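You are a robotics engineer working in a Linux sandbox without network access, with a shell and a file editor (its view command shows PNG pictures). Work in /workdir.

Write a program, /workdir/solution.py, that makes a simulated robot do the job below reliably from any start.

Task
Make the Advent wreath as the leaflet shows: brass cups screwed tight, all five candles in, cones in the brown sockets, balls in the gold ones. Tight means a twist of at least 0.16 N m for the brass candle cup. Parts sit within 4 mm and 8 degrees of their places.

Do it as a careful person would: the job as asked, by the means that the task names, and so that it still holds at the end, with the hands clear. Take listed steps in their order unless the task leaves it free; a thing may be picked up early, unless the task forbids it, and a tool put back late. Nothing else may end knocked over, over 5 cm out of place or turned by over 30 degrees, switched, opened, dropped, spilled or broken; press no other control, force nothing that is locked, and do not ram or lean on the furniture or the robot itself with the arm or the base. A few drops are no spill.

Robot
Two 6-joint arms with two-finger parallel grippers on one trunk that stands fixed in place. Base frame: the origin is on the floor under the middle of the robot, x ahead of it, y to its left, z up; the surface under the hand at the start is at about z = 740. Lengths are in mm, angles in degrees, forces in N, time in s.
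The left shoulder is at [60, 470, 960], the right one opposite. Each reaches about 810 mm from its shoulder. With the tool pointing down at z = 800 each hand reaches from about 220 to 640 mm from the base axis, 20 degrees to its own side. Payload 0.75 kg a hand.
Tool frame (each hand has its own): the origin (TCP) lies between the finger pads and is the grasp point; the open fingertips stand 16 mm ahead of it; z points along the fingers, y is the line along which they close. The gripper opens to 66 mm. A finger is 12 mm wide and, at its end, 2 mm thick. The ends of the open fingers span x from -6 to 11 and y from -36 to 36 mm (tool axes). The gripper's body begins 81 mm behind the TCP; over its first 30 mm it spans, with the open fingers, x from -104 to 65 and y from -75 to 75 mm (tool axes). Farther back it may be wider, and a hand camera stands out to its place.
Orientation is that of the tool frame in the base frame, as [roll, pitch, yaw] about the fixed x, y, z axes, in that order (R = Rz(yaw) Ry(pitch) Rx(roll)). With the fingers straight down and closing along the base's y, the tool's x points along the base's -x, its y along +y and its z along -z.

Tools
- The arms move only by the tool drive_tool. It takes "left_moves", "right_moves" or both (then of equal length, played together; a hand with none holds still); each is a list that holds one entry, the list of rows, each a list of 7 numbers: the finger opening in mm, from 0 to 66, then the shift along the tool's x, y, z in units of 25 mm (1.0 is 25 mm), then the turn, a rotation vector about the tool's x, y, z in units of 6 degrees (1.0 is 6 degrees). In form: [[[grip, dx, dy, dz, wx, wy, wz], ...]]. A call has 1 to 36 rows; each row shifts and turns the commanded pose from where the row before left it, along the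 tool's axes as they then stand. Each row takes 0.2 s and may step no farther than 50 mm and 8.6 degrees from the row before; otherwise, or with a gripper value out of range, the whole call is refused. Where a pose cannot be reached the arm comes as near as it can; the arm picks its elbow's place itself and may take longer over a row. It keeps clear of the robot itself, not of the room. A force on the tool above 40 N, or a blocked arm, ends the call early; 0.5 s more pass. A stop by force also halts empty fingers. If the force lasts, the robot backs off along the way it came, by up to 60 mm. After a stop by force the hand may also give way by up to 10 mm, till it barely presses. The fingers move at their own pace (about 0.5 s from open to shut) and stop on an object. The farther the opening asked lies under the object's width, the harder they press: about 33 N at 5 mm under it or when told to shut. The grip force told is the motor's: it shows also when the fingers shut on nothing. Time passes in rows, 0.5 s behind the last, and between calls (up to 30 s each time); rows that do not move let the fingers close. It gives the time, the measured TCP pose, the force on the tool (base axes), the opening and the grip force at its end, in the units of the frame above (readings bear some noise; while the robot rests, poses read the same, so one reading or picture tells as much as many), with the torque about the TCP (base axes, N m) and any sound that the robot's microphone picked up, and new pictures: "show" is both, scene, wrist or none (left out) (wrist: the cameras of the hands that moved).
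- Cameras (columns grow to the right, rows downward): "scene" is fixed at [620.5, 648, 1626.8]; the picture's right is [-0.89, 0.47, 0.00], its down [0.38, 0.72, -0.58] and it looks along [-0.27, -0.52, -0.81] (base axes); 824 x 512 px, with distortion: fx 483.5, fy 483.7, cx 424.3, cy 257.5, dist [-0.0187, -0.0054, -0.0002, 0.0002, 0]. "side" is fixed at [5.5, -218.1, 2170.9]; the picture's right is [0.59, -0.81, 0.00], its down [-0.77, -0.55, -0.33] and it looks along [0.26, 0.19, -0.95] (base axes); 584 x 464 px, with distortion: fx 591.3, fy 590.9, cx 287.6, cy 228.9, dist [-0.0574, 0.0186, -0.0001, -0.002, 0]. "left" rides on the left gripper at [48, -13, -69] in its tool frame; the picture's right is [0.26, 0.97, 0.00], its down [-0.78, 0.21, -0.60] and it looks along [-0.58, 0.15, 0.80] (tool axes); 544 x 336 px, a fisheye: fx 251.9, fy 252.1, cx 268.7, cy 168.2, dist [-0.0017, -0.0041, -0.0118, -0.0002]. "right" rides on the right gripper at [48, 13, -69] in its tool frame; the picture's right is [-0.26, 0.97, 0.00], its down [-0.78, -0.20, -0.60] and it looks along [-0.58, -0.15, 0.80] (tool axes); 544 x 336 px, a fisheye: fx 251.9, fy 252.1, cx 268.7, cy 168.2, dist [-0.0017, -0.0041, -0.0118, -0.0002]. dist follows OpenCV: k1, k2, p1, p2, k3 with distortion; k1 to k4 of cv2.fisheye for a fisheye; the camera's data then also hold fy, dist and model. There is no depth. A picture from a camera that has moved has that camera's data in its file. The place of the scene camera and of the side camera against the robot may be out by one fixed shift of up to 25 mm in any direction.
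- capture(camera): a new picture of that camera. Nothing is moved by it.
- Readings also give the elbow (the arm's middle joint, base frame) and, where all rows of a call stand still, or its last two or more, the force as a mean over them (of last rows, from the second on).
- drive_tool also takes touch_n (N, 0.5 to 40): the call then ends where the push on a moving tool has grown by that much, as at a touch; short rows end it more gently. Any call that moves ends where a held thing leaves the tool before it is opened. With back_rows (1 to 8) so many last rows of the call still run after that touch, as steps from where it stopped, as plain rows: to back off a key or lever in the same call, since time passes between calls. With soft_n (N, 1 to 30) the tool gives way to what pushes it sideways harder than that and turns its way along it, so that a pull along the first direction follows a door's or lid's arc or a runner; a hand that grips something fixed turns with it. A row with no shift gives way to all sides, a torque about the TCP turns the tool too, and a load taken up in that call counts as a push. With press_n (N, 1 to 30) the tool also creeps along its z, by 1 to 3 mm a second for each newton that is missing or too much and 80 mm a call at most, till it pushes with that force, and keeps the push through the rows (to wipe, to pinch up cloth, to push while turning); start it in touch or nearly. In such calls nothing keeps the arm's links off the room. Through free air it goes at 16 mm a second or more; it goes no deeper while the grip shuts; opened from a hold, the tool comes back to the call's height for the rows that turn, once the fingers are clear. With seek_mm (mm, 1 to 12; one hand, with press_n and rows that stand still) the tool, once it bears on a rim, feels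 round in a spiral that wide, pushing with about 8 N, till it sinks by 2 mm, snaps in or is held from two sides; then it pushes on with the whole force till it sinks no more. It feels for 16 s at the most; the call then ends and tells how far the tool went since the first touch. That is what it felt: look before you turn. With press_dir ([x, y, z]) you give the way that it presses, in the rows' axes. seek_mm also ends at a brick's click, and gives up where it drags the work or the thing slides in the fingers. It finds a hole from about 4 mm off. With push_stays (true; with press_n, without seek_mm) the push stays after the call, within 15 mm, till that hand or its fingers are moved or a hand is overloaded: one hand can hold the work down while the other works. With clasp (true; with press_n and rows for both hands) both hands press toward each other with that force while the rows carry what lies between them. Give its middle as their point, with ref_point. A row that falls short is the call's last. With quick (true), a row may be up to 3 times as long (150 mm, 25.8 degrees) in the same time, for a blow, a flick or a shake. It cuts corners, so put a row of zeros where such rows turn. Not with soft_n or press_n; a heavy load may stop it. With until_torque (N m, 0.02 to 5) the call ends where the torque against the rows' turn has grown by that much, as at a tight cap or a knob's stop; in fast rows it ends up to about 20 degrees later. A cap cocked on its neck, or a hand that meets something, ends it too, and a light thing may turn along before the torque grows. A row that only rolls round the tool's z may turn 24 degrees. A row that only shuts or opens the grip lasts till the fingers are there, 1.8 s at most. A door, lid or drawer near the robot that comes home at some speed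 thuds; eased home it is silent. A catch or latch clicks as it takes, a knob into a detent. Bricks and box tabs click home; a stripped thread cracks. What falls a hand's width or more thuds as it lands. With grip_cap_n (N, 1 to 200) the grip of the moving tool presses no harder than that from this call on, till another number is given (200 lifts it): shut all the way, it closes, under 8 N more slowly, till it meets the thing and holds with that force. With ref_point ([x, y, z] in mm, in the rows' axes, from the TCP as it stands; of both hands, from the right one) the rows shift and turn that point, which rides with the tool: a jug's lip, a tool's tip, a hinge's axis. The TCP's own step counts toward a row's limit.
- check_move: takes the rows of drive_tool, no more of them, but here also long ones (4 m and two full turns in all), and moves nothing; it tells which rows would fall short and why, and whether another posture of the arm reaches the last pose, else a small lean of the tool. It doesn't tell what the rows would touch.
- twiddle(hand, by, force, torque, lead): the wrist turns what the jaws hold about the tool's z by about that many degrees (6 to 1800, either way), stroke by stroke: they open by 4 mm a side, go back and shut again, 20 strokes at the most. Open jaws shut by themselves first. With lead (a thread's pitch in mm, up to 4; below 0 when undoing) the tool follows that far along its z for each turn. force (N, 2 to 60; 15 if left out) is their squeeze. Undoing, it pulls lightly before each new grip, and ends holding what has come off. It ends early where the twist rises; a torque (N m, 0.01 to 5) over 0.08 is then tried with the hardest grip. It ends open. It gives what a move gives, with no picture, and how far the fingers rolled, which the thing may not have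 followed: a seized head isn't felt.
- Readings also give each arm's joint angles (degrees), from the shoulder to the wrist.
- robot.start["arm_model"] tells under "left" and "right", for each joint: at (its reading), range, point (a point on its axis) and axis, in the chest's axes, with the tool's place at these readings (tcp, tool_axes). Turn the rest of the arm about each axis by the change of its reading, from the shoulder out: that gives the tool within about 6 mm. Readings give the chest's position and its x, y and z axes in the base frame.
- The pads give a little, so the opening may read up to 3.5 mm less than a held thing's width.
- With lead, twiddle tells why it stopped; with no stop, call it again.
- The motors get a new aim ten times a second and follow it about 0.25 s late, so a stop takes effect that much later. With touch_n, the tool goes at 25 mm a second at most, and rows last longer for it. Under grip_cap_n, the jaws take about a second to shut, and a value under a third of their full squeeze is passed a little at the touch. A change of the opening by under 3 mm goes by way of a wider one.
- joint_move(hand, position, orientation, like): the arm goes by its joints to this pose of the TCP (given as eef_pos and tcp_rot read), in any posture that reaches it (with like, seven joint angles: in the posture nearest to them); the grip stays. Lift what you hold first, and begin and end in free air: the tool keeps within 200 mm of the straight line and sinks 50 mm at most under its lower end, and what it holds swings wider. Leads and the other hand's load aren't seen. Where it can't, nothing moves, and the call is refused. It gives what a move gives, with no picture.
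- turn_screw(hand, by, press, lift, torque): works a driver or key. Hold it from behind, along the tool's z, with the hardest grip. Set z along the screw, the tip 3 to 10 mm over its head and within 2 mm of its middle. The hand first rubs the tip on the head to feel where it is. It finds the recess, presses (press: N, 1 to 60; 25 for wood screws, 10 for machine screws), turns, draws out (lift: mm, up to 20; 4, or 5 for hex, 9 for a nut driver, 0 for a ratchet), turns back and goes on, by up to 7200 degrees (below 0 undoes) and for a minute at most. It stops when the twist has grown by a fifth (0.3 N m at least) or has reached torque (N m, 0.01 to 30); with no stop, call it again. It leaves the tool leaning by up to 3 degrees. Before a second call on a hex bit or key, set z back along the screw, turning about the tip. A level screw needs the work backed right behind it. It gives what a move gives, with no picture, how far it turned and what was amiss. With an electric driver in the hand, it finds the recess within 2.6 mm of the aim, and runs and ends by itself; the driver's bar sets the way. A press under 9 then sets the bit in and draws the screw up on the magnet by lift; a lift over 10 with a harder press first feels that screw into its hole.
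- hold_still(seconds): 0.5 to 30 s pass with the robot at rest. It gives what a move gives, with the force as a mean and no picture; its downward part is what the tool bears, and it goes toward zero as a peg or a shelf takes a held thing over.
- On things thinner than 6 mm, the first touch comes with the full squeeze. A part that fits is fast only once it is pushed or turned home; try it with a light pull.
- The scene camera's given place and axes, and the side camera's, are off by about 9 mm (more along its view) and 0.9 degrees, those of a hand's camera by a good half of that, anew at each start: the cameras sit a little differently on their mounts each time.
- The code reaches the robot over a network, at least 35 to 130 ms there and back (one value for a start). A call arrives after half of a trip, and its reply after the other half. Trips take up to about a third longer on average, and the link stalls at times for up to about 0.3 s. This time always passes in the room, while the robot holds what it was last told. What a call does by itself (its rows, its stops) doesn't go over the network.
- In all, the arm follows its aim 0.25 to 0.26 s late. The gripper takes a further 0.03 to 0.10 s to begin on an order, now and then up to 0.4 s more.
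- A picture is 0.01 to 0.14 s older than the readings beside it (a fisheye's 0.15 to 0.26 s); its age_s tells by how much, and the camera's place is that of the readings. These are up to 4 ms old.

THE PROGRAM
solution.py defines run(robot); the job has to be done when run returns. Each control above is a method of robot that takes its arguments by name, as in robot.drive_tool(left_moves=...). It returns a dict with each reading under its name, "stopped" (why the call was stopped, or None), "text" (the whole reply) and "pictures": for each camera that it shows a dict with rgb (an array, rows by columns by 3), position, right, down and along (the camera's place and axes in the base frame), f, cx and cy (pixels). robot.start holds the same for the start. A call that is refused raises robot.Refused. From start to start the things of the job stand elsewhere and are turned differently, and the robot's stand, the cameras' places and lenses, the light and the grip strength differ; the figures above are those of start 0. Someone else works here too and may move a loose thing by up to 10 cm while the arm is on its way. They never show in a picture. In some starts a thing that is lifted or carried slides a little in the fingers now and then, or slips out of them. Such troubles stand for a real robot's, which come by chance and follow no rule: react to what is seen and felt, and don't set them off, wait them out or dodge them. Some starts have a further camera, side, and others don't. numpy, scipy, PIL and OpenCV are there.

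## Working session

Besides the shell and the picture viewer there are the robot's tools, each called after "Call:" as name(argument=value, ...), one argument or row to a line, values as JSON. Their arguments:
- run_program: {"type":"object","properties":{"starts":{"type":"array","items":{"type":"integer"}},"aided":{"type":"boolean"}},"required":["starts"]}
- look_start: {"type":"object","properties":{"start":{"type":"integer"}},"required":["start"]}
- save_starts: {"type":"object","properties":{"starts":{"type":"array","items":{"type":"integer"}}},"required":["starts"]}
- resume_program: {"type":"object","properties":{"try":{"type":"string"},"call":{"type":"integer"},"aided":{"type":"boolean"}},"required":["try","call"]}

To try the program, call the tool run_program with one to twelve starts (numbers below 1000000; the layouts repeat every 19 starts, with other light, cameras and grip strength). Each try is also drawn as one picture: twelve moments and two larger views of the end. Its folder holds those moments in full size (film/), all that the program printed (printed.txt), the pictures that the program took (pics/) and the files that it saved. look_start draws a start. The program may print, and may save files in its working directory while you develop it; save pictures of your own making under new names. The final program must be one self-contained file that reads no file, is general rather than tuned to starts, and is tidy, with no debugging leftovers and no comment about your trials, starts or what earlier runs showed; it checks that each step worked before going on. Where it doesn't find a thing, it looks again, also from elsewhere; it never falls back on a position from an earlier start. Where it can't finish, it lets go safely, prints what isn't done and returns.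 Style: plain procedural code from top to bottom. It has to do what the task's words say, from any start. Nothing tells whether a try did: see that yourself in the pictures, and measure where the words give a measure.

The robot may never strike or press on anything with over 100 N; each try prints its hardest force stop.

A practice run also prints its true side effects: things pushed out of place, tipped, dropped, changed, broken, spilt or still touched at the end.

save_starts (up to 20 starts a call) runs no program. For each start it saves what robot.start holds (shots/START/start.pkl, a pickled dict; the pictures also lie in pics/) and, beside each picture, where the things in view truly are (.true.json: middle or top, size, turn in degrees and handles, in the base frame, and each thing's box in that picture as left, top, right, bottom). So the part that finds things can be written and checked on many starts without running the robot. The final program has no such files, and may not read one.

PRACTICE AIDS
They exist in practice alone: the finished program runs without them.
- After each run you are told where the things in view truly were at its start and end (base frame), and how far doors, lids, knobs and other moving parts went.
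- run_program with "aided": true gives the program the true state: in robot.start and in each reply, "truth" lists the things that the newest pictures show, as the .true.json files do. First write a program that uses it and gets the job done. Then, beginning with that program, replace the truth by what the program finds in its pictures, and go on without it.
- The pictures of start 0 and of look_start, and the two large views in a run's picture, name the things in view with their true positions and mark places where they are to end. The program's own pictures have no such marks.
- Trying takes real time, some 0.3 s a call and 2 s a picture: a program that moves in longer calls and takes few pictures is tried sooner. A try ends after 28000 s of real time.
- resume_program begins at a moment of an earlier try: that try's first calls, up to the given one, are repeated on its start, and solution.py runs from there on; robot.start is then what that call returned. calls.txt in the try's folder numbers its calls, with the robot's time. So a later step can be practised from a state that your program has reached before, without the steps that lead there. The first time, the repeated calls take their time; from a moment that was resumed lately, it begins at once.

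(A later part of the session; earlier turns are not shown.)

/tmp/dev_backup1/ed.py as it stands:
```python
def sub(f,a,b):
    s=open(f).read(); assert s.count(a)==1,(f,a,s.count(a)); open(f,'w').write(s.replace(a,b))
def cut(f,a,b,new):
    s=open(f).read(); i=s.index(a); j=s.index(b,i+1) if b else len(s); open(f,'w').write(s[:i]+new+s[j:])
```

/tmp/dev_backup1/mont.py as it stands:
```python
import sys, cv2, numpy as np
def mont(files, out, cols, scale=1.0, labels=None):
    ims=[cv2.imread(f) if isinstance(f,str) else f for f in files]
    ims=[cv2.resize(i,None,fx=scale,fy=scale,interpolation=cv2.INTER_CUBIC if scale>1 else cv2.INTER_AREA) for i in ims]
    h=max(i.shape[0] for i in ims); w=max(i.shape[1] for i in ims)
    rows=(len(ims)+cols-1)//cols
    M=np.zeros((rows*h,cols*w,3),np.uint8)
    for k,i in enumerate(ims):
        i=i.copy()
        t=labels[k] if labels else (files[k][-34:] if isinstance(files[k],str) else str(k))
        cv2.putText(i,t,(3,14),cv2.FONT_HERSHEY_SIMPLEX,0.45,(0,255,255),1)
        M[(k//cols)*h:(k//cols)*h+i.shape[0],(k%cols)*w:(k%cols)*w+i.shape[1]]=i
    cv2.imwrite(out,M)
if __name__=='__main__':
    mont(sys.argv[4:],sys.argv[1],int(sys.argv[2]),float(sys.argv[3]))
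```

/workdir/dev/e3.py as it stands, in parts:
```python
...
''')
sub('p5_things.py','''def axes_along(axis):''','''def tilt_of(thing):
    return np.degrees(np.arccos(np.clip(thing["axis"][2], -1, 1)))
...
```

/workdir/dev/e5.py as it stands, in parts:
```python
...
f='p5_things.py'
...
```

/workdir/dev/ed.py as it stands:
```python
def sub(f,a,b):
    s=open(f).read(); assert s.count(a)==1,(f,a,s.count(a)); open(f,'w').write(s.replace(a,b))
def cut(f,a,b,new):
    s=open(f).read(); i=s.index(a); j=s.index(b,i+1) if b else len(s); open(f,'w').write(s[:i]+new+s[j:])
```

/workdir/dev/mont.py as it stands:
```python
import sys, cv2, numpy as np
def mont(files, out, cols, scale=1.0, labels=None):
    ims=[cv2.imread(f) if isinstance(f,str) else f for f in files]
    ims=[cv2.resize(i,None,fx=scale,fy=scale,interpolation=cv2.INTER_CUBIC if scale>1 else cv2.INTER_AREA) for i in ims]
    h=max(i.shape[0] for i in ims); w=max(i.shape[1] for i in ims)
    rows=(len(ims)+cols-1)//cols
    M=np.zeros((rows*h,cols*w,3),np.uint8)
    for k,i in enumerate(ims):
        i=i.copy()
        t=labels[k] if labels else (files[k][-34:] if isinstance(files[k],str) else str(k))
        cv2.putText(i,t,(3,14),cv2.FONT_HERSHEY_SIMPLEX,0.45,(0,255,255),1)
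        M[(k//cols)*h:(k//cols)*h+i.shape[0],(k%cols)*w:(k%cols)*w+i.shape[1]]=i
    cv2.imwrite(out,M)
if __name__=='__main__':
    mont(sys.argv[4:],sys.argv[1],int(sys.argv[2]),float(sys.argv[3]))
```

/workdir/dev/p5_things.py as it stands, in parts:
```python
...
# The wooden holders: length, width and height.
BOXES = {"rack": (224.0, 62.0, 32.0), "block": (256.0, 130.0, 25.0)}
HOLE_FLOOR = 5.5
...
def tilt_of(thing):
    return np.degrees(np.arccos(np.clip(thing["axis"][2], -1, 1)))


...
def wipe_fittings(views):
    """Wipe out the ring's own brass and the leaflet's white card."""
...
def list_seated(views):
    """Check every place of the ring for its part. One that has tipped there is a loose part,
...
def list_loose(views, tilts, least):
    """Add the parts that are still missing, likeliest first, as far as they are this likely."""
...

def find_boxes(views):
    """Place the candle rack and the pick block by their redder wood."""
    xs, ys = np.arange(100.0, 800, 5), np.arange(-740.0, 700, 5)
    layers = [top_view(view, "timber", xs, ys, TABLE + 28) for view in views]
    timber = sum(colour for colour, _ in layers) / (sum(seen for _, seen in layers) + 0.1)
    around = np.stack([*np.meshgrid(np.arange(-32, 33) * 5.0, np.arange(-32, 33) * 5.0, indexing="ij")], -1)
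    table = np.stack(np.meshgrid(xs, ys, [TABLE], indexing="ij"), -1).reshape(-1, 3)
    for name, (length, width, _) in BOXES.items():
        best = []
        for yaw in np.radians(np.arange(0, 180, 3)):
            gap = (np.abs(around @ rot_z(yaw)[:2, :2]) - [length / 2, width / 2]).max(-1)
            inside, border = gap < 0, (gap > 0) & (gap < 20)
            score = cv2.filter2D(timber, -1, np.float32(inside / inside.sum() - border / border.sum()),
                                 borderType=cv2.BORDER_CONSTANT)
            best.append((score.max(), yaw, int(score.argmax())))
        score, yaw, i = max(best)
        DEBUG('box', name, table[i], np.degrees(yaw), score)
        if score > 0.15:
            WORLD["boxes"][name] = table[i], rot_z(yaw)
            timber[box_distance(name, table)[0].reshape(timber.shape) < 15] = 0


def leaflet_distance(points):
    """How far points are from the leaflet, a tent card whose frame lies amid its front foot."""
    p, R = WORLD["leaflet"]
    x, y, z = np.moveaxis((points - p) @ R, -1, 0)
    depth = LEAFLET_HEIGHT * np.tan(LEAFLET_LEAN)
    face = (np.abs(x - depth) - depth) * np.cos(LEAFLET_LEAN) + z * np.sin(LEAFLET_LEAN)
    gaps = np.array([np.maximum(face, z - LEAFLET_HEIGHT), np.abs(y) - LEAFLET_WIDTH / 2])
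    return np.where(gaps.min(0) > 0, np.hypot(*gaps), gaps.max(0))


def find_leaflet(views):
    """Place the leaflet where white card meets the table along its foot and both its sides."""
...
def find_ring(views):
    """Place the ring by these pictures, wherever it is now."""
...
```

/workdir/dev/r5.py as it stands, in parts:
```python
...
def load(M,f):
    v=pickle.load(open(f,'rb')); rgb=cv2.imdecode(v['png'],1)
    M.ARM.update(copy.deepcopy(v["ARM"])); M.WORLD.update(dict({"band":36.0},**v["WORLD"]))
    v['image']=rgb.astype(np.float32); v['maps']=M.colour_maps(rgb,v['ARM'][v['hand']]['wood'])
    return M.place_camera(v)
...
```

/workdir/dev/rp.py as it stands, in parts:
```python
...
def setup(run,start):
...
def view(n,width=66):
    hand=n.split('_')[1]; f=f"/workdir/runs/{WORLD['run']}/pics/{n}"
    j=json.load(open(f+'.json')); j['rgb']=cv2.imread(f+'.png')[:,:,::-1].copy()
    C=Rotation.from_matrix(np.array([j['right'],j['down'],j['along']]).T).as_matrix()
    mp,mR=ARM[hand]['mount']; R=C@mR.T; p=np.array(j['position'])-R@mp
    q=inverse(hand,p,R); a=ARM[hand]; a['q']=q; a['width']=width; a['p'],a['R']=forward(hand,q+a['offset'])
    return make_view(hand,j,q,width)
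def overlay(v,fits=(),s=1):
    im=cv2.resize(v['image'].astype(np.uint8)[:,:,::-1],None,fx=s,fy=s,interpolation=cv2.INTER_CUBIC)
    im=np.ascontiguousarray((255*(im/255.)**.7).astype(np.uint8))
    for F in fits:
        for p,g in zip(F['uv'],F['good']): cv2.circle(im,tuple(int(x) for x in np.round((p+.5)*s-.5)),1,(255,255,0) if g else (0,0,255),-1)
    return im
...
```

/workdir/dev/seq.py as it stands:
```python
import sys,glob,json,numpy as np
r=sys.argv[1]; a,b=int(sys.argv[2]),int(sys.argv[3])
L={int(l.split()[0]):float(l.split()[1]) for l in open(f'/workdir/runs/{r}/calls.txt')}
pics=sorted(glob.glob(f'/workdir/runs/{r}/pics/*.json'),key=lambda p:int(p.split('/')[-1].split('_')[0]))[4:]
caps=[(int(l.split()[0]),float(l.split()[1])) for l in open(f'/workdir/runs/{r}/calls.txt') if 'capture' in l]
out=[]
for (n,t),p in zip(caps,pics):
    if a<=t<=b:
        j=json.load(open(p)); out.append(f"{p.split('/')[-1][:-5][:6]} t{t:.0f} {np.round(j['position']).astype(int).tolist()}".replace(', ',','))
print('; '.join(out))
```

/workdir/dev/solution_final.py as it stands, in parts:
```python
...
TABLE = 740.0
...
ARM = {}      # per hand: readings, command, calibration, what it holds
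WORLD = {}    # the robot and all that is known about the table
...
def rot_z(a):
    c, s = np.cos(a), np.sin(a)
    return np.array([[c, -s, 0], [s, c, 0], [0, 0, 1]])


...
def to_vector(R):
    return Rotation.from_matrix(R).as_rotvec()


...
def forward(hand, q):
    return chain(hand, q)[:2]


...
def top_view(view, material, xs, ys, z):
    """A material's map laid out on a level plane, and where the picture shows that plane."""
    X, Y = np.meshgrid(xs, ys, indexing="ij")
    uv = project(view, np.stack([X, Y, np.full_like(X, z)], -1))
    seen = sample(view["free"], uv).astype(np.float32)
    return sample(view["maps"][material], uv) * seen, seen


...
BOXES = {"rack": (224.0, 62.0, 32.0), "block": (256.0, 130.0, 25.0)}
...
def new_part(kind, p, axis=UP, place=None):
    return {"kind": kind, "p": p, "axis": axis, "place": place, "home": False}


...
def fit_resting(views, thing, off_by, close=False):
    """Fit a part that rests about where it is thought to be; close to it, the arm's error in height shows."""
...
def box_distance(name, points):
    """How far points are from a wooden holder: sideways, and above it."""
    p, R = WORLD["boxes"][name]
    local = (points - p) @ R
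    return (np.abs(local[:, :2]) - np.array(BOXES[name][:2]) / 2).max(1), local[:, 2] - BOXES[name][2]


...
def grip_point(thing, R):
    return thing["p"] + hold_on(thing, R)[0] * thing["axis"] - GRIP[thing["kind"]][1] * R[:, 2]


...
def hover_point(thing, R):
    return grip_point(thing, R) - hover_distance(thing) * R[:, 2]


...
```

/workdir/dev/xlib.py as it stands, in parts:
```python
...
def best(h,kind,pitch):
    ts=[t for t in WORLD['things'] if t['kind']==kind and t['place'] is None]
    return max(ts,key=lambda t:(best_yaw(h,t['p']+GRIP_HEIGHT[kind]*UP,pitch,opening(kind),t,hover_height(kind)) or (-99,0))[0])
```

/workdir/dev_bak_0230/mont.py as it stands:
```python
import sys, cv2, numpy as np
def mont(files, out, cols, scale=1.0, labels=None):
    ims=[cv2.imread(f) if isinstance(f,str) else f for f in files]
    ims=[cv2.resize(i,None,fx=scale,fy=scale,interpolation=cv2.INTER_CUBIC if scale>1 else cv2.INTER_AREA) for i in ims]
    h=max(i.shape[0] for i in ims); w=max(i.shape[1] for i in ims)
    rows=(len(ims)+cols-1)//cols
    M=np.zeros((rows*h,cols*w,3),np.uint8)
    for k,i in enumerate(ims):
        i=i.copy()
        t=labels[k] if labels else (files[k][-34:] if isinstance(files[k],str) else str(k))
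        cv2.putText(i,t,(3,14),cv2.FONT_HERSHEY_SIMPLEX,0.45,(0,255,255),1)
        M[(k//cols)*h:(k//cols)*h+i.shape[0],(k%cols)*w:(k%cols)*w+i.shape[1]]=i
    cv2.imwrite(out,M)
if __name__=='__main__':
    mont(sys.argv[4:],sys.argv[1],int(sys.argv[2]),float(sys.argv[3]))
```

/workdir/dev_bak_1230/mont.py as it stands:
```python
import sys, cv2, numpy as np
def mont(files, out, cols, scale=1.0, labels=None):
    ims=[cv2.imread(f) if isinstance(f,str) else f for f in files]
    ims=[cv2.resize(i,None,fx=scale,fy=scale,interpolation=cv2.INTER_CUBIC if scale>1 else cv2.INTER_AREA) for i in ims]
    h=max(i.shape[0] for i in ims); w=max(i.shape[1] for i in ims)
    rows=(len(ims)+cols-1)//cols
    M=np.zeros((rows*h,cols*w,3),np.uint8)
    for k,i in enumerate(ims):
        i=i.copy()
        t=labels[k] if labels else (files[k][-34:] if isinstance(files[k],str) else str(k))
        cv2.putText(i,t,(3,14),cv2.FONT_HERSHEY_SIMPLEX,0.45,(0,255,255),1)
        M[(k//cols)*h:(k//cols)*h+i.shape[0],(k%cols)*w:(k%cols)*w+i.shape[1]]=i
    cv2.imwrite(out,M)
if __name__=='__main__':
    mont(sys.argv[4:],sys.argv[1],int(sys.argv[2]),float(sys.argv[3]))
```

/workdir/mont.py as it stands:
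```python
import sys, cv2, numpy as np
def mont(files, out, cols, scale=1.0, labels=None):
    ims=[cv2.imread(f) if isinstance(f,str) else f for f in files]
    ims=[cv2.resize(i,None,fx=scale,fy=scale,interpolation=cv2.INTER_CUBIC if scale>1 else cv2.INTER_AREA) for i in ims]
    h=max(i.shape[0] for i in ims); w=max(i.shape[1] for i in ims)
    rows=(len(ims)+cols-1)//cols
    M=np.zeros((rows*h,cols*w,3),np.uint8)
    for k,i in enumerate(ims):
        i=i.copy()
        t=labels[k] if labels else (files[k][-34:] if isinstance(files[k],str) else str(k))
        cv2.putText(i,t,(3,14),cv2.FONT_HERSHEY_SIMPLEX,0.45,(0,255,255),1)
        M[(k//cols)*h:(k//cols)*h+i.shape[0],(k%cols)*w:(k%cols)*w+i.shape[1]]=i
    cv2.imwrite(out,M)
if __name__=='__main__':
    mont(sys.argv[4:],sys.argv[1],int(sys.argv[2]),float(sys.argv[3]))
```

View /workdir/v/m1.png

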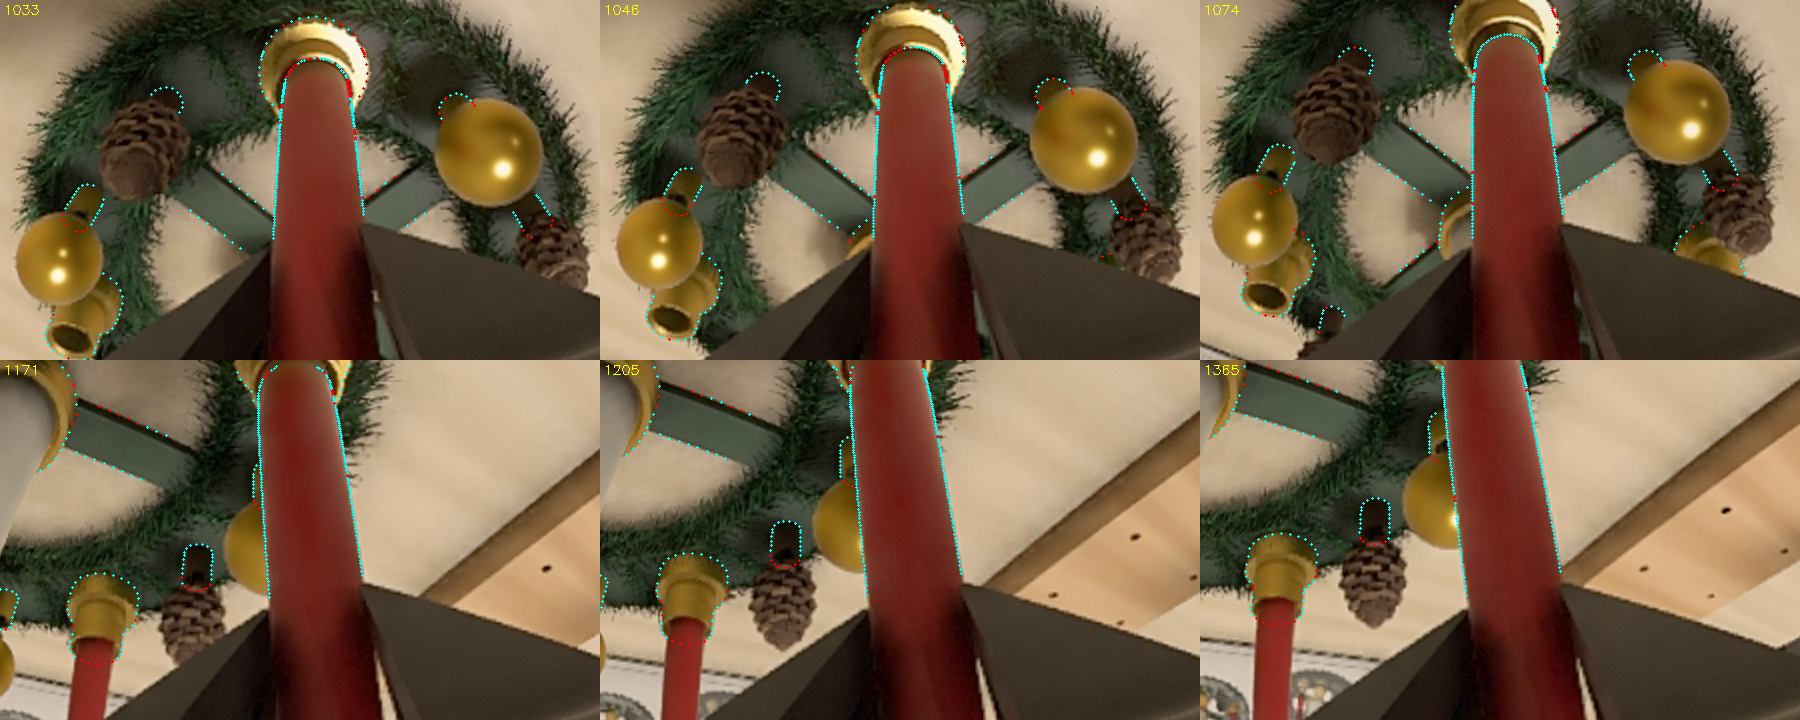

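```bash
cd /workdir/dev; cat > r10.py <<'EOF'
from rp import *
ims=[];lab=[]
for run,s,c,names in (('033',999331,(605,-402),(1018,1022)),('033',999331,(595,-347),(1157,1161)),('032',406,(605,-402),None)):
    pics=setup(f'{run}_start{s}',s); a=ARM['right']
    print(s,'mount',a['mount'][0].round(1),'camera',a['camera'][0].round(1),np.degrees(a['offset']).round(2))
    if names is None:
        names=[int(n.split('_')[0]) for n in pics[-60:-14] if 'right' in n and np.linalg.norm(np.array(json.load(open(f'/workdir/runs/{run}_start{s}/pics/{n}.json'))['position'])[:2]-c)<90][:2]
    t=new_part('candle',np.array([*c,745.5]))
    for n,o in zip(names,(7,2.5)):
        v=view(f'{n}_right',39); f=fit_resting([v],t,o,close=True); t.update(p=f['p'],axis=f['axis'])
        print(n,'candle',f['p'].round(1),'tool read',forward('right',a['q'])[0].round(1),'true',a['p'].round(1),'cam',v['c'].round(1),'z',a['R'][:,2].round(2),'hover',hover_point(t,a['R']).round(1),'grip',grip_point(t,a['R']).round(1))
        ims.append(overlay(v,[f])); lab.append(f'{s} {n}')
mont(ims,'/workdir/v/m1.png',2,1,lab)
EOF
python3 r10.py
```

```text
misfit 0.40075157708687525
999331 mount [ 48.6  12.6 -70.4] camera [ 44.3  12.8 -64.2] [-0.78 -0.09 -0.01  2.7  -1.96  0.92]
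1018 candle [ 610.3 -398.8  749.2] tool read [ 594.  -416.6  948.4] true [ 601.1 -414.5  951. ] cam [ 556.8 -449.7 1006.1] z [ 0.11  0.14 -0.98] hover [ 599.4 -412.5  935.6] grip [ 609.7 -400.2  848. ]
1022 candle [ 610.9 -399.7  748.4] tool read [ 607.2 -398.9  863.7] true [ 614.7 -397.4  866.2] cam [ 570.7 -432.8  921.6] z [ 0.11  0.14 -0.98] hover [ 599.6 -413.9  934.9] grip [ 609.3 -401.5  847.3]
misfit 0.40075157708687525
999331 mount [ 48.6  12.6 -70.4] camera [ 44.3  12.8 -64.2] [-0.78 -0.09 -0.01  2.7  -1.96  0.92]
1157 candle [ 599.7 -344.7  749.2] tool read [ 567.4 -372.6  936.8] true [ 575.3 -372.7  941.6] cam [ 518.1 -409.4  981.9] z [ 0.3   0.29 -0.91] hover [ 570.8 -373.   928.4] grip [ 597.2 -347.4  847.4]
1161 candle [ 600.  -344.4  749.6] tool read [ 594.4 -341.3  859.9] true [ 602.8 -342.7  864.6] cam [ 545.  -379.4  904. ] z [ 0.31  0.29 -0.91] hover [ 569.6 -373.7  928.3] grip [ 597.  -347.6  847.7]
misfit 0.40163907329910137
406 mount [ 47.8  12.  -70. ] camera [ 50.5   9.8 -71.6] [-0.71 -0.12 -0.01  2.66 -2.03  0.38]
1037 candle [ 611.9 -397.8  747. ] tool read [ 597.8 -414.6  930.1] true [ 605.2 -412.   932.9] cam [ 558.6 -454.9  994.3] z [ 0.12  0.14 -0.98] hover [ 601.2 -411.8  933.4] grip [ 611.4 -399.5  845.8]
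1040 candle [ 612.7 -398.4  748.8] tool read [ 606.5 -400.4  845.9] true [ 614.3 -398.5  848.8] cam [ 567.8 -441.5  910.1] z [ 0.11  0.14 -0.98] hover [ 600.7 -413.   935.2] grip [ 610.9 -400.7  847.6]
```

View /workdir/v/m1.png

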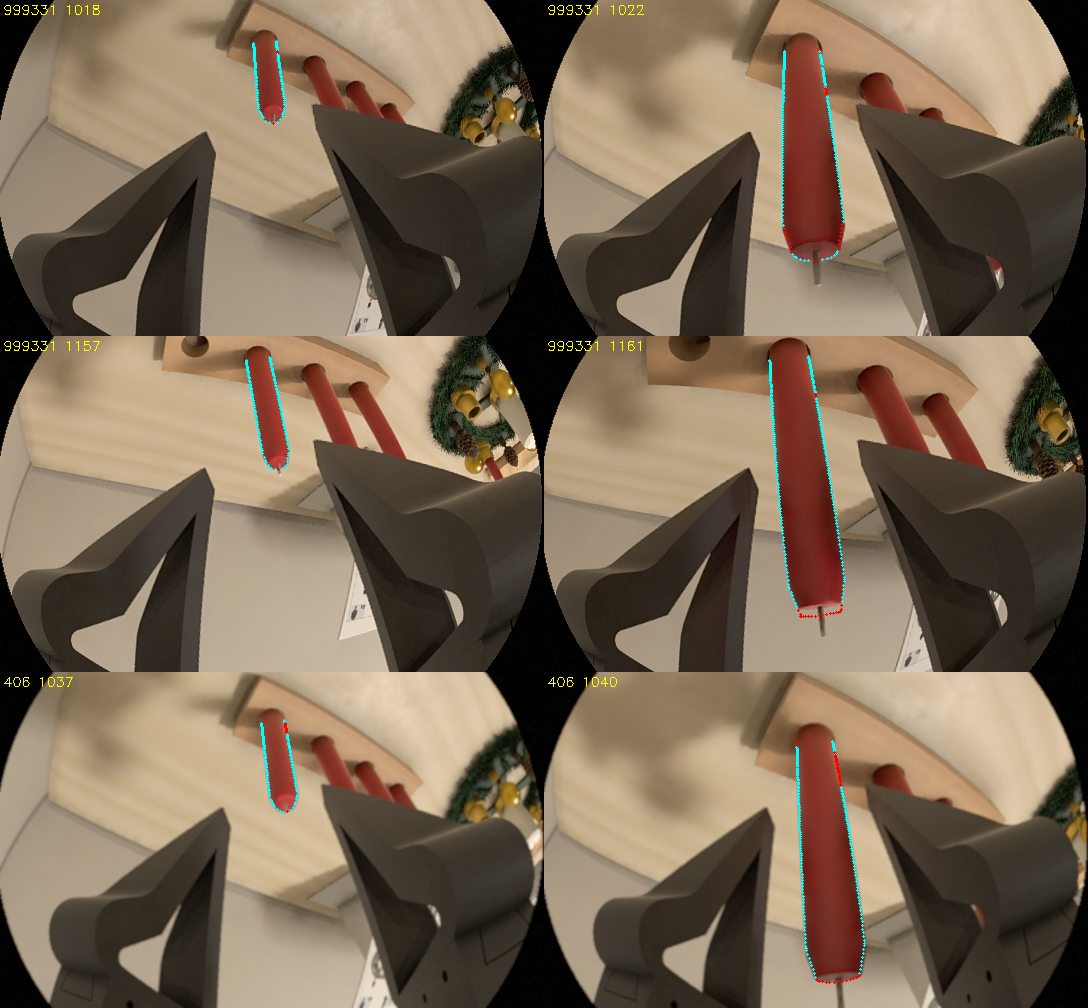

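Call:
save_starts(
  starts=[412,413,414,415,416,417,418,5003,61234,777001],
)

```text
shots/412: start.pkl, pics/000_scene.true.json, pics/000_right.true.json, pics/000_left.true.json, pics/000_side.true.json
shots/413: start.pkl, pics/000_scene.true.json, pics/000_right.true.json, pics/000_left.true.json, pics/000_side.true.json
shots/414: start.pkl, pics/000_scene.true.json, pics/000_right.true.json, pics/000_left.true.json, pics/000_side.true.json
shots/415: start.pkl, pics/000_scene.true.json, pics/000_right.true.json, pics/000_left.true.json, pics/000_side.true.json
shots/416: start.pkl, pics/000_scene.true.json, pics/000_right.true.json, pics/000_left.true.json, pics/000_side.true.json
shots/417: start.pkl, pics/000_scene.true.json, pics/000_right.true.json, pics/000_left.true.json, pics/000_side.true.json
shots/418: start.pkl, pics/000_scene.true.json, pics/000_right.true.json, pics/000_left.true.json, pics/000_side.true.json
shots/5003: start.pkl, pics/000_scene.true.json, pics/000_right.true.json, pics/000_left.true.json, pics/000_side.true.json
shots/61234: start.pkl, pics/000_scene.true.json, pics/000_right.true.json, pics/000_left.true.json, pics/000_side.true.json
shots/777001: start.pkl, pics/000_scene.true.json, pics/000_right.true.json, pics/000_left.true.json, pics/000_side.true.json
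```

```bash
cd /workdir/dev; cat > r11.py <<'EOF'
from rp import *
import io,contextlib,copy
def scores(views,order):
    xs, ys = np.arange(100.0, 800, 5), np.arange(-740.0, 700, 5)
    layers = [top_view(view, "timber", xs, ys, TABLE + 28) for view in views]
    timber = sum(colour for colour, _ in layers) / (sum(seen for _, seen in layers) + 0.1); T=timber.copy()
    around = np.stack([*np.meshgrid(np.arange(-32, 33) * 5.0, np.arange(-32, 33) * 5.0, indexing="ij")], -1)
    table = np.stack(np.meshgrid(xs, ys, [TABLE], indexing="ij"), -1).reshape(-1, 3); out=[]
    for name in order:
        length, width, _=BOXES[name]; best = []
        for yaw in np.radians(np.arange(0, 180, 3)):
            gap = (np.abs(around @ rot_z(yaw)[:2, :2]) - [length / 2, width / 2]).max(-1)
            inside, border = gap < 0, (gap > 0) & (gap < 20)
            score = cv2.filter2D(timber, -1, np.float32(inside / inside.sum() - border / border.sum()), borderType=cv2.BORDER_CONSTANT)
            best.append((score.max(), yaw, int(score.argmax())))
        score, yaw, i = max(best); WORLD["boxes"][name] = table[i], rot_z(yaw)
        timber[box_distance(name, table)[0].reshape(timber.shape) < 15] = 0
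        out.append(f'{name[0]} {score:.2f} ({table[i][0]:.0f},{table[i][1]:.0f})')
    return ' '.join(out),T
run=sys.argv[1]; ims=[];lab=[]
for d in sorted(glob.glob(f'/workdir/runs/{run}_*')):
    s=int(d.split('start')[1])
    with contextlib.redirect_stdout(io.StringIO()): pics=setup(d.split('/')[-1],s)
    V=[view(n) for n in pics[18:32]]
    a,T=scores(V,('rack','block')); print(s,a,'|',scores(V,('block','rack'))[0],flush=True)
    ims.append(cv2.cvtColor((T*255).astype(np.uint8),cv2.COLOR_GRAY2BGR)); lab.append(str(s))
mont(ims,f'/workdir/v/t{run}.png',4,1,lab)
EOF
(python3 r11.py 032 > /tmp/a.txt & python3 r11.py 033 > /tmp/b.txt; wait); cat /tmp/a.txt /tmp/b.txt; python3 mont.py /workdir/v/m1.png 1 1 /workdir/v/t032.png /workdir/v/t033.png
```

```text
400 r 0.45 (500,-335) b 0.57 (335,345) | b 0.57 (335,345) r 0.45 (500,-335)
401 r 0.42 (515,-350) b 0.61 (395,280) | b 0.61 (395,280) r 0.42 (515,-350)
402 r 0.44 (505,-355) b 0.76 (405,275) | b 0.76 (405,275) r 0.44 (505,-355)
403 r 0.44 (505,-350) b 0.46 (405,280) | b 0.46 (405,280) r 0.44 (505,-350)
404 r 0.46 (500,-405) b 0.71 (395,230) | b 0.71 (395,230) r 0.46 (500,-405)
405 r 0.45 (460,-345) b 0.56 (350,335) | b 0.56 (350,335) r 0.45 (460,-345)
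406 r 0.39 (580,-315) b 0.53 (405,330) | b 0.53 (405,330) r 0.39 (580,-315)
407 r 0.41 (510,-350) b 0.48 (410,255) | b 0.48 (410,255) r 0.41 (510,-350)
408 r 0.42 (455,-320) b 0.65 (355,330) | b 0.65 (355,330) r 0.42 (455,-320)
409 r 0.43 (505,-315) b 0.57 (355,315) | b 0.57 (355,315) r 0.43 (505,-315)
410 r 0.45 (330,255) b 0.41 (350,175) | b 0.79 (350,220) r 0.41 (460,-400)
411 r 0.41 (515,-405) b 0.62 (405,275) | b 0.62 (405,275) r 0.41 (515,-405)
250420 r 0.43 (480,-320) b 0.67 (350,325) | b 0.67 (350,325) r 0.43 (480,-320)
412 r 0.42 (530,-355) b 0.73 (405,280) | b 0.73 (405,280) r 0.42 (530,-355)
413 r 0.42 (500,-370) b 0.56 (380,300) | b 0.56 (380,300) r 0.42 (500,-370)
414 r 0.42 (490,-385) b 0.68 (400,275) | b 0.68 (400,275) r 0.42 (490,-385)
415 r 0.37 (510,-370) b 0.51 (405,275) | b 0.51 (405,275) r 0.37 (510,-370)
416 r 0.42 (515,-355) b 0.60 (415,275) | b 0.60 (415,275) r 0.42 (515,-355)
417 r 0.40 (515,-370) b 0.63 (395,280) | b 0.63 (395,280) r 0.40 (515,-370)
418 r 0.44 (480,-320) b 0.55 (350,325) | b 0.55 (350,325) r 0.44 (480,-320)
5003 r 0.46 (460,-345) b 0.76 (350,335) | b 0.76 (350,335) r 0.46 (460,-345)
61234 r 0.37 (510,-370) b 0.57 (400,275) | b 0.57 (400,275) r 0.37 (510,-370)
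777001 r 0.42 (490,-385) b 0.63 (400,275) | b 0.63 (400,275) r 0.42 (490,-385)
999331 r 0.38 (580,-315) b 0.66 (405,330) | b 0.66 (405,330) r 0.38 (580,-315)
```

View /workdir/v/m1.png

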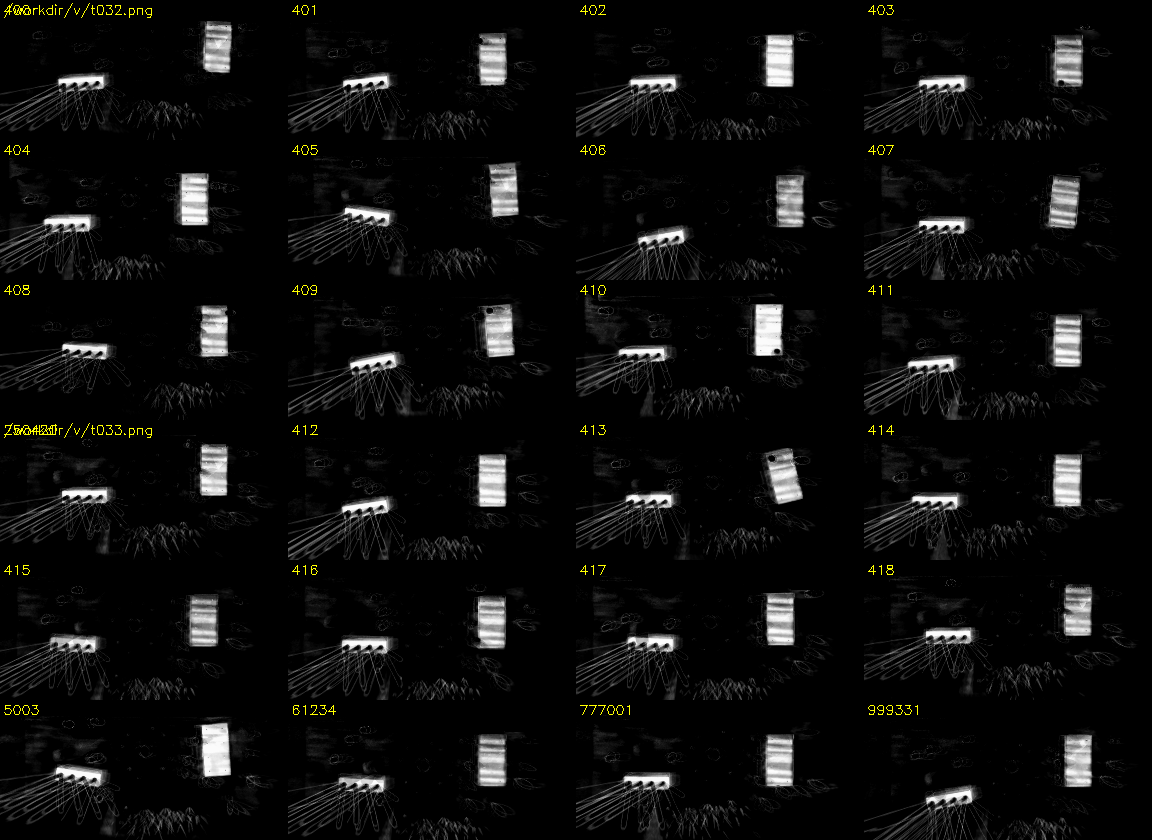

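```bash
cd /workdir/dev; python3 - <<'EOF'
from ed import *
sub('p5_things.py','BOXES = {"rack": (224.0, 62.0, 32.0), "block": (256.0, 130.0, 25.0)}','BOXES = {"block": (256.0, 130.0, 25.0), "rack": (224.0, 62.0, 32.0)}')
sub('p5_things.py','"""Place the candle rack and the pick block by their redder wood."""','"""Place the pick block and then the smaller candle rack by their redder wood."""')
EOF
python3 final.py; cat > r12.py <<'EOF'
from rp import *
import io,contextlib,copy
for d in sys.argv[1:]:
    s=int(d.split('start')[1])
    with contextlib.redirect_stdout(io.StringIO()): pics=setup(d,s)
    V=[view(n) for n in pics[18:32]]
    find_ring(V[:3]+V[7:10]); find_leaflet(V); find_boxes(V); list_seated(V); wipe_fittings(V); list_loose(V,1,.55); n=len(WORLD['things']); list_loose(V,3,.07)
    print(s,n,[(k,p.round().tolist(),round(float(np.degrees(to_vector(R)[2])))) for k,(p,R) in WORLD['boxes'].items()])
    print('  ',' '.join(f"{t['kind'][:3]}{t['p'].round().astype(int).tolist()}/{t['share']:.2f}/{tilt_of(t):.0f}".replace(' ','') for t in WORLD['things'] if t['kind'] in('candle','pillar','cup')))
EOF
python3 r12.py 033_start999331 032_start406
```

```text
unused globals []
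2220 lines; longest 126
999331 17 [('block', [405.0, 330.0, 740.0], 0), ('rack', [580.0, -315.0, 740.0], 93)]
   cup[297,-234,739]/0.84/0 can[582,-235,746]/0.99/0 cup[352,-416,740]/0.82/0 cup[381,-487,740]/0.85/0 can[613,-399,745]/0.99/0 can[591,-290,746]/0.99/0 can[604,-344,746]/0.99/0 cup[418,-277,740]/0.73/0 pil[493,-376,740]/0.94/0
406 17 [('block', [405.0, 330.0, 740.0], 0), ('rack', [580.0, -315.0, 740.0], 93)]
   can[583,-235,745]/0.99/0 can[613,-400,745]/0.99/0 cup[297,-234,740]/0.78/0 cup[382,-487,740]/0.82/0 cup[353,-417,740]/0.79/0 can[603,-344,745]/0.99/0 can[593,-290,745]/0.99/0 cup[420,-278,740]/0.67/0 pil[493,-376,740]/0.92/0
```

```bash
cd /workdir/dev; cat > r13.py <<'EOF'
from rp import *
import io,contextlib,copy
def scores(views):
    xs, ys = np.arange(100.0, 800, 5), np.arange(-740.0, 700, 5)
    layers = [top_view(view, "timber", xs, ys, TABLE + 28) for view in views]
    timber = sum(colour for colour, _ in layers) / (sum(seen for _, seen in layers) + 0.1)
    around = np.stack([*np.meshgrid(np.arange(-32, 33) * 5.0, np.arange(-32, 33) * 5.0, indexing="ij")], -1); out=[]
    for name in BOXES:
        length, width, _=BOXES[name]; best = []
        for yaw in np.radians(np.arange(0, 180, 3)):
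            gap = (np.abs(around @ rot_z(yaw)[:2, :2]) - [length / 2, width / 2]).max(-1)
            inside, border = gap < 0, (gap > 0) & (gap < 20)
            score = cv2.filter2D(timber, -1, np.float32(inside / inside.sum() - border / border.sum()), borderType=cv2.BORDER_CONSTANT)
            best.append((score[:,ys>0].max(),score[:,ys<0].max()))
        out.append(f'{name} kernel on block/rack {np.max(best,0).round(3)}')
    return out
for d in sorted(glob.glob(f'/workdir/runs/{sys.argv[1]}_*')):
    s=int(d.split('start')[1])
    with contextlib.redirect_stdout(io.StringIO()): pics=setup(d.split('/')[-1],s)
    print(s,*scores([view(n) for n in pics[18:32]]))
EOF
(python3 r13.py 032 > /tmp/a.txt & python3 r13.py 033 > /tmp/b.txt; wait); cat /tmp/a.txt /tmp/b.txt; python3 seq.py 033_start999331 0 145 | tr ';' '\n' | wc -l
```

```text
400 block kernel on block/rack [0.572 0.319] rack kernel on block/rack [0.373 0.451]
401 block kernel on block/rack [0.613 0.296] rack kernel on block/rack [0.362 0.415]
402 block kernel on block/rack [0.757 0.339] rack kernel on block/rack [0.395 0.442]
403 block kernel on block/rack [0.457 0.35 ] rack kernel on block/rack [0.303 0.435]
404 block kernel on block/rack [0.707 0.376] rack kernel on block/rack [0.374 0.458]
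405 block kernel on block/rack [0.558 0.335] rack kernel on block/rack [0.354 0.453]
406 block kernel on block/rack [0.535 0.317] rack kernel on block/rack [0.322 0.39 ]
407 block kernel on block/rack [0.483 0.329] rack kernel on block/rack [0.292 0.406]
408 block kernel on block/rack [0.652 0.311] rack kernel on block/rack [0.378 0.424]
409 block kernel on block/rack [0.57  0.346] rack kernel on block/rack [0.38  0.428]
410 block kernel on block/rack [0.794 0.292] rack kernel on block/rack [0.447 0.413]
411 block kernel on block/rack [0.617 0.324] rack kernel on block/rack [0.341 0.411]
250420 block kernel on block/rack [0.673 0.316] rack kernel on block/rack [0.406 0.433]
412 block kernel on block/rack [0.726 0.327] rack kernel on block/rack [0.4   0.419]
413 block kernel on block/rack [0.565 0.304] rack kernel on block/rack [0.374 0.418]
414 block kernel on block/rack [0.682 0.311] rack kernel on block/rack [0.372 0.418]
415 block kernel on block/rack [0.51  0.311] rack kernel on block/rack [0.311 0.372]
416 block kernel on block/rack [0.596 0.343] rack kernel on block/rack [0.337 0.422]
417 block kernel on block/rack [0.632 0.326] rack kernel on block/rack [0.367 0.395]
418 block kernel on block/rack [0.555 0.328] rack kernel on block/rack [0.358 0.44 ]
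5003 block kernel on block/rack [0.758 0.352] rack kernel on block/rack [0.428 0.462]
61234 block kernel on block/rack [0.571 0.277] rack kernel on block/rack [0.328 0.369]
777001 block kernel on block/rack [0.632 0.332] rack kernel on block/rack [0.356 0.417]
999331 block kernel on block/rack [0.659 0.312] rack kernel on block/rack [0.381 0.383]
34
```

```bash
cd /workdir/dev; grep -n "def find_boxes" -A 22 p5_things.py | tail -8; python3 - <<'EOF'
from ed import *
cut('p5_things.py','def find_boxes(views):','def leaflet_distance(points):','''def match_box(timber, name):
    """Where a holder best fits a map of its wood with 5 mm cells: score, yaw and cell."""
    around = np.stack(np.meshgrid(np.arange(-32, 33) * 5.0, np.arange(-32, 33) * 5.0, indexing="ij"), -1)
    matches = []
    for yaw in np.radians(np.arange(0, 180, 3)):
        gap = (np.abs(around @ rot_z(yaw)[:2, :2]) - np.array(BOXES[name][:2]) / 2).max(-1)
        inside, border = gap < 0, (gap > 0) & (gap < 20)
        score = cv2.filter2D(timber, -1, np.float32(inside / inside.sum() - border / border.sum()),
                             borderType=cv2.BORDER_CONSTANT)
        matches.append((score.max(), yaw, int(score.argmax())))
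    return max(matches)


def find_boxes(views):
    """Place the pick block and the candle rack by their redder wood. Either can pass for the other,
    so they are matched in both orders."""
    xs, ys = np.arange(100.0, 800, 5), np.arange(-740.0, 700, 5)
    layers = [top_view(view, "timber", xs, ys, TABLE + 28) for view in views]
    table = np.stack(np.meshgrid(xs, ys, [TABLE], indexing="ij"), -1).reshape(-1, 3)
    known, ways = WORLD["boxes"], []
    for names in (("block", "rack"), ("rack", "block")):
        timber = sum(colour for colour, _ in layers) / (sum(seen for _, seen in layers) + 0.1)
        total, WORLD["boxes"] = 0.0, dict(known)
        for name in names:
            score, yaw, cell = match_box(timber, name)
            if score > 0.15:
                total += score
                WORLD["boxes"][name] = table[cell], rot_z(yaw)
                timber[box_distance(name, table)[0].reshape(timber.shape) < 15] = 0
        ways.append((total, WORLD["boxes"]))
    WORLD["boxes"] = max(ways, key=lambda way: way[0])[1]


''')
EOF
python3 final.py; grep -n "def leaflet_distance" -B4 -A2 /workdir/solution.py; (python3 r12.py 033_start999331 032_start410 > /tmp/a.txt & python3 r12.py 032_start403 032_start411; wait); cat /tmp/a.txt;  python3 seq.py 032_start411 130 800 | cut -c1-3000; echo; python3 seq.py 033_start5003 130 420
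```

```text
398-        score, yaw, i = max(best)
399-        DEBUG('box', name, table[i], np.degrees(yaw), score)
400-        if score > 0.15:
401-            WORLD["boxes"][name] = table[i], rot_z(yaw)
402-            timber[box_distance(name, table)[0].reshape(timber.shape) < 15] = 0
403-
404-
405-def leaflet_distance(points):
unused globals []
2232 lines; longest 126
1144-        ways.append((total, WORLD["boxes"]))
1145-    WORLD["boxes"] = max(ways, key=lambda way: way[0])[1]
1146-
1147-
1148:def leaflet_distance(points):
1149-    """How far points are from the leaflet, a tent card whose frame lies amid its front foot."""
1150-    p, R = WORLD["leaflet"]
403 13 [('block', [405.0, 280.0, 740.0], 0), ('rack', [505.0, -350.0, 740.0], 87)]
   cup[284,-478,740]/0.87/0 can[524,-268,745]/0.99/0 can[526,-381,745]/1.00/0 can[524,-325,745]/0.98/0 can[529,-437,745]/0.94/0 cup[445,-573,740]/0.90/0 pil[405,-421,740]/0.89/0 cup[621,-320,740]/0.72/0 cup[357,-277,740]/0.61/0
411 14 [('block', [405.0, 275.0, 740.0], 0), ('rack', [515.0, -405.0, 740.0], 87)]
   can[523,-323,745]/0.97/0 cup[426,-456,740]/0.78/0 can[529,-378,745]/0.99/0 can[533,-434,745]/0.99/0 cup[394,-285,740]/0.84/0 can[539,-490,745]/0.84/0 cup[752,-335,740]/0.75/0 cup[267,-323,739]/0.63/0 pil[300,-491,739]/0.82/0
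999331 17 [('block', [405.0, 330.0, 740.0], 0), ('rack', [580.0, -315.0, 740.0], 93)]
   cup[297,-234,739]/0.84/0 can[582,-235,746]/0.99/0 cup[352,-416,740]/0.82/0 cup[381,-487,740]/0.85/0 can[613,-399,745]/0.99/0 can[591,-290,746]/0.99/0 can[604,-344,746]/0.99/0 cup[418,-277,740]/0.73/0 pil[493,-376,740]/0.94/0
410 15 [('block', [350.0, 220.0, 740.0], 0), ('rack', [460.0, -400.0, 740.0], 84)]
   can[473,-327,745]/0.96/0 can[473,-384,745]/0.95/0 cup[590,-480,740]/0.74/0 can[477,-496,745]/0.93/0 can[476,-439,745]/0.92/0 cup[254,-612,740]/0.72/0 pil[371,-493,739]/0.85/0 cup[291,-359,740]/0.65/0 cup[372,-352,740]/0.55/0
122_ri t133 [216,-426,1076]; 127_ri t151 [344,-294,880]; 130_ri t154 [344,-294,844]; 134_ri t158 [346,-294,888]; 138_ri t163 [318,8,900]; 142_ri t166 [312,-12,879]; 151_ri t173 [312,-11,874]; 155_ri t177 [324,10,905]; 160_ri t180 [311,-13,881]; 170_ri t189 [311,-13,869]; 176_ri t194 [311,-12,907]; 179_ri t196 [309,-13,901]; 183_ri t199 [309,-13,871]; 216_ri t265 [313,-10,930]; 221_ri t272 [400,-414,882]; 224_ri t275 [400,-411,847]; 229_ri t280 [403,-411,889]; 232_ri t285 [325,-157,903]; 237_ri t288 [310,-180,880]; 243_ri t293 [310,-178,869]; 248_ri t298 [312,-177,909]; 251_ri t300 [309,-179,904]; 255_ri t303 [309,-178,868]; 285_ri t367 [314,-178,920]; 289_ri t372 [220,-340,881]; 292_ri t375 [218,-340,843]; 297_ri t380 [221,-339,888]; 301_ri t386 [500,-155,905]; 305_ri t389 [484,-173,882]; 313_ri t396 [485,-172,869]; 318_ri t400 [487,-171,913]; 321_ri t403 [482,-173,898]; 326_ri t406 [482,-170,874]; 355_ri t472 [477,-142,928]; 359_ri t480 [457,-103,886]; 362_ri t482 [457,-104,856]; 380_ri t502 [413,-106,873]; 383_ri t505 [418,-106,880]; 386_ri t508 [417,-106,855]; 402_ri t526 [387,-76,874]; 405_ri t534 [649,-403,815]; 414_ri t545 [220,-100,1068]; 417_ri t548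 [184,-172,1065]; 420_ri t552 [215,-176,1073]; 423_ri t556 [332,-388,1065]; 426_ri t561 [417,-442,1078]; 429_ri t566 [241,-418,1068]; 432_ri t569 [201,-438,1075]; 437_le t576 [223,108,1067]; 440_le t579 [184,181,1068]; 443_le t583 [215,184,1076]; 446_le t588 [329,393,1066]; 449_le t592 [412,448,1081]; 452_le t597 [236,422,1071]; 455_le t600 [195,440,1078]; 460_ri t623 [644,-369,829]; 464_ri t626 [669,-352,803]; 473_ri t640 [330,-283,883]; 483_ri t651 [320,-309,881]; 487_ri t654 [310,-308,846]; 493_ri t659 [312,-308,890]; 496_ri t664 [490,-158,904]; 500_ri t667 [475,-175,883]; 506_ri t672 [476,-175,870]; 511_ri t677 [477,-173,909]; 514_ri t679 [472,-174,902]; 518_ri t682 [474,-173,872]; 548_ri t747 [471,-156,928]; 552_ri t754 [412,-16,885]; 555_ri t757 [412,-18,854]; 570_ri t775 [386,-59,872]; 574_ri t777 [389,-54,882]; 577_ri t780 [389,-55,855]; 589_ri t795 [409,-98,873]

127_ri t155 [535,-243,889]; 130_ri t157 [535,-245,850]; 136_ri t162 [534,-246,887]; 139_ri t167 [241,-111,909]; 143_ri t170 [229,-130,885]; 150_ri t175 [230,-131,876]; 155_ri t180 [229,-131,916]; 159_ri t182 [226,-131,911]; 162_ri t184 [227,-131,876]; 195_ri t256 [225,-120,922]; 200_ri t262 [346,-301,887]; 203_ri t264 [347,-298,849]; 207_ri t268 [346,-297,892]; 211_ri t272 [414,-99,914]; 215_ri t276 [396,-118,889]; 225_ri t284 [394,-118,876]; 231_ri t289 [396,-116,914]; 234_ri t291 [392,-116,909]; 238_ri t294 [393,-116,879]; 267_ri t360 [392,-107,927]; 272_ri t369 [289,-298,860]; 275_ri t372 [274,-298,825]; 279_ri t376 [276,-297,872]; 282_ri t383 [243,24,890]; 286_ri t387 [243,1,866]; 295_ri t393 [243,1,854]; 300_ri t398 [242,-15,888]; 303_ri t401 [251,28,914]; 306_ri t404 [251,28,880]
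```

```bash
cd /workdir/dev; python3 seq.py 033_start5003 400 720 | cut -c1-1500; R=/workdir/runs; python3 mont.py /workdir/v/m1.png 3 1.0 $R/032_start411/pics/405_right.png $R/033_start412/pics/770_right.png $R/033_start412/pics/774_right.png
```

```text
303_ri t401 [251,28,914]; 306_ri t404 [251,28,880]; 326_ri t438 [220,-104,1073]; 329_ri t440 [179,-174,1072]; 332_ri t444 [212,-176,1082]; 335_ri t449 [326,-385,1067]; 338_ri t454 [416,-442,1088]; 341_ri t459 [235,-410,1072]; 345_ri t462 [198,-430,1080]; 349_le t468 [225,112,1073]; 352_le t471 [186,184,1070]; 355_le t475 [215,186,1079]; 358_le t480 [323,395,1067]; 361_le t485 [409,451,1087]; 365_le t489 [230,420,1071]; 368_le t492 [192,437,1080]; 372_le t512 [220,66,920]; 380_le t522 [279,89,1070]; 383_le t524 [235,163,1071]; 386_le t528 [245,167,1080]; 389_le t532 [378,373,1066]; 392_le t537 [428,418,1088]; 395_le t541 [268,409,1072]; 399_le t544 [216,417,1080]; 403_ri t550 [267,-78,1078]; 406_ri t553 [227,-152,1065]; 409_ri t556 [240,-157,1080]; 412_ri t561 [379,-359,1063]; 415_ri t566 [432,-407,1086]; 418_ri t569 [270,-396,1070]; 422_ri t572 [219,-409,1078]; 426_ri t591 [176,83,914]; 429_ri t594 [179,82,877]; 436_ri t602 [311,-255,881]; 446_ri t615 [368,-310,875]; 449_ri t617 [364,-305,835]; 454_ri t622 [364,-304,879]; 457_ri t627 [245,39,901]; 461_ri t630 [244,12,875]; 468_ri t635 [244,12,864]; 473_ri t639 [244,4,902]; 476_ri t642 [246,27,914]; 479_ri t645 [245,25,879]; 510_ri t713 [229,46,938]
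```

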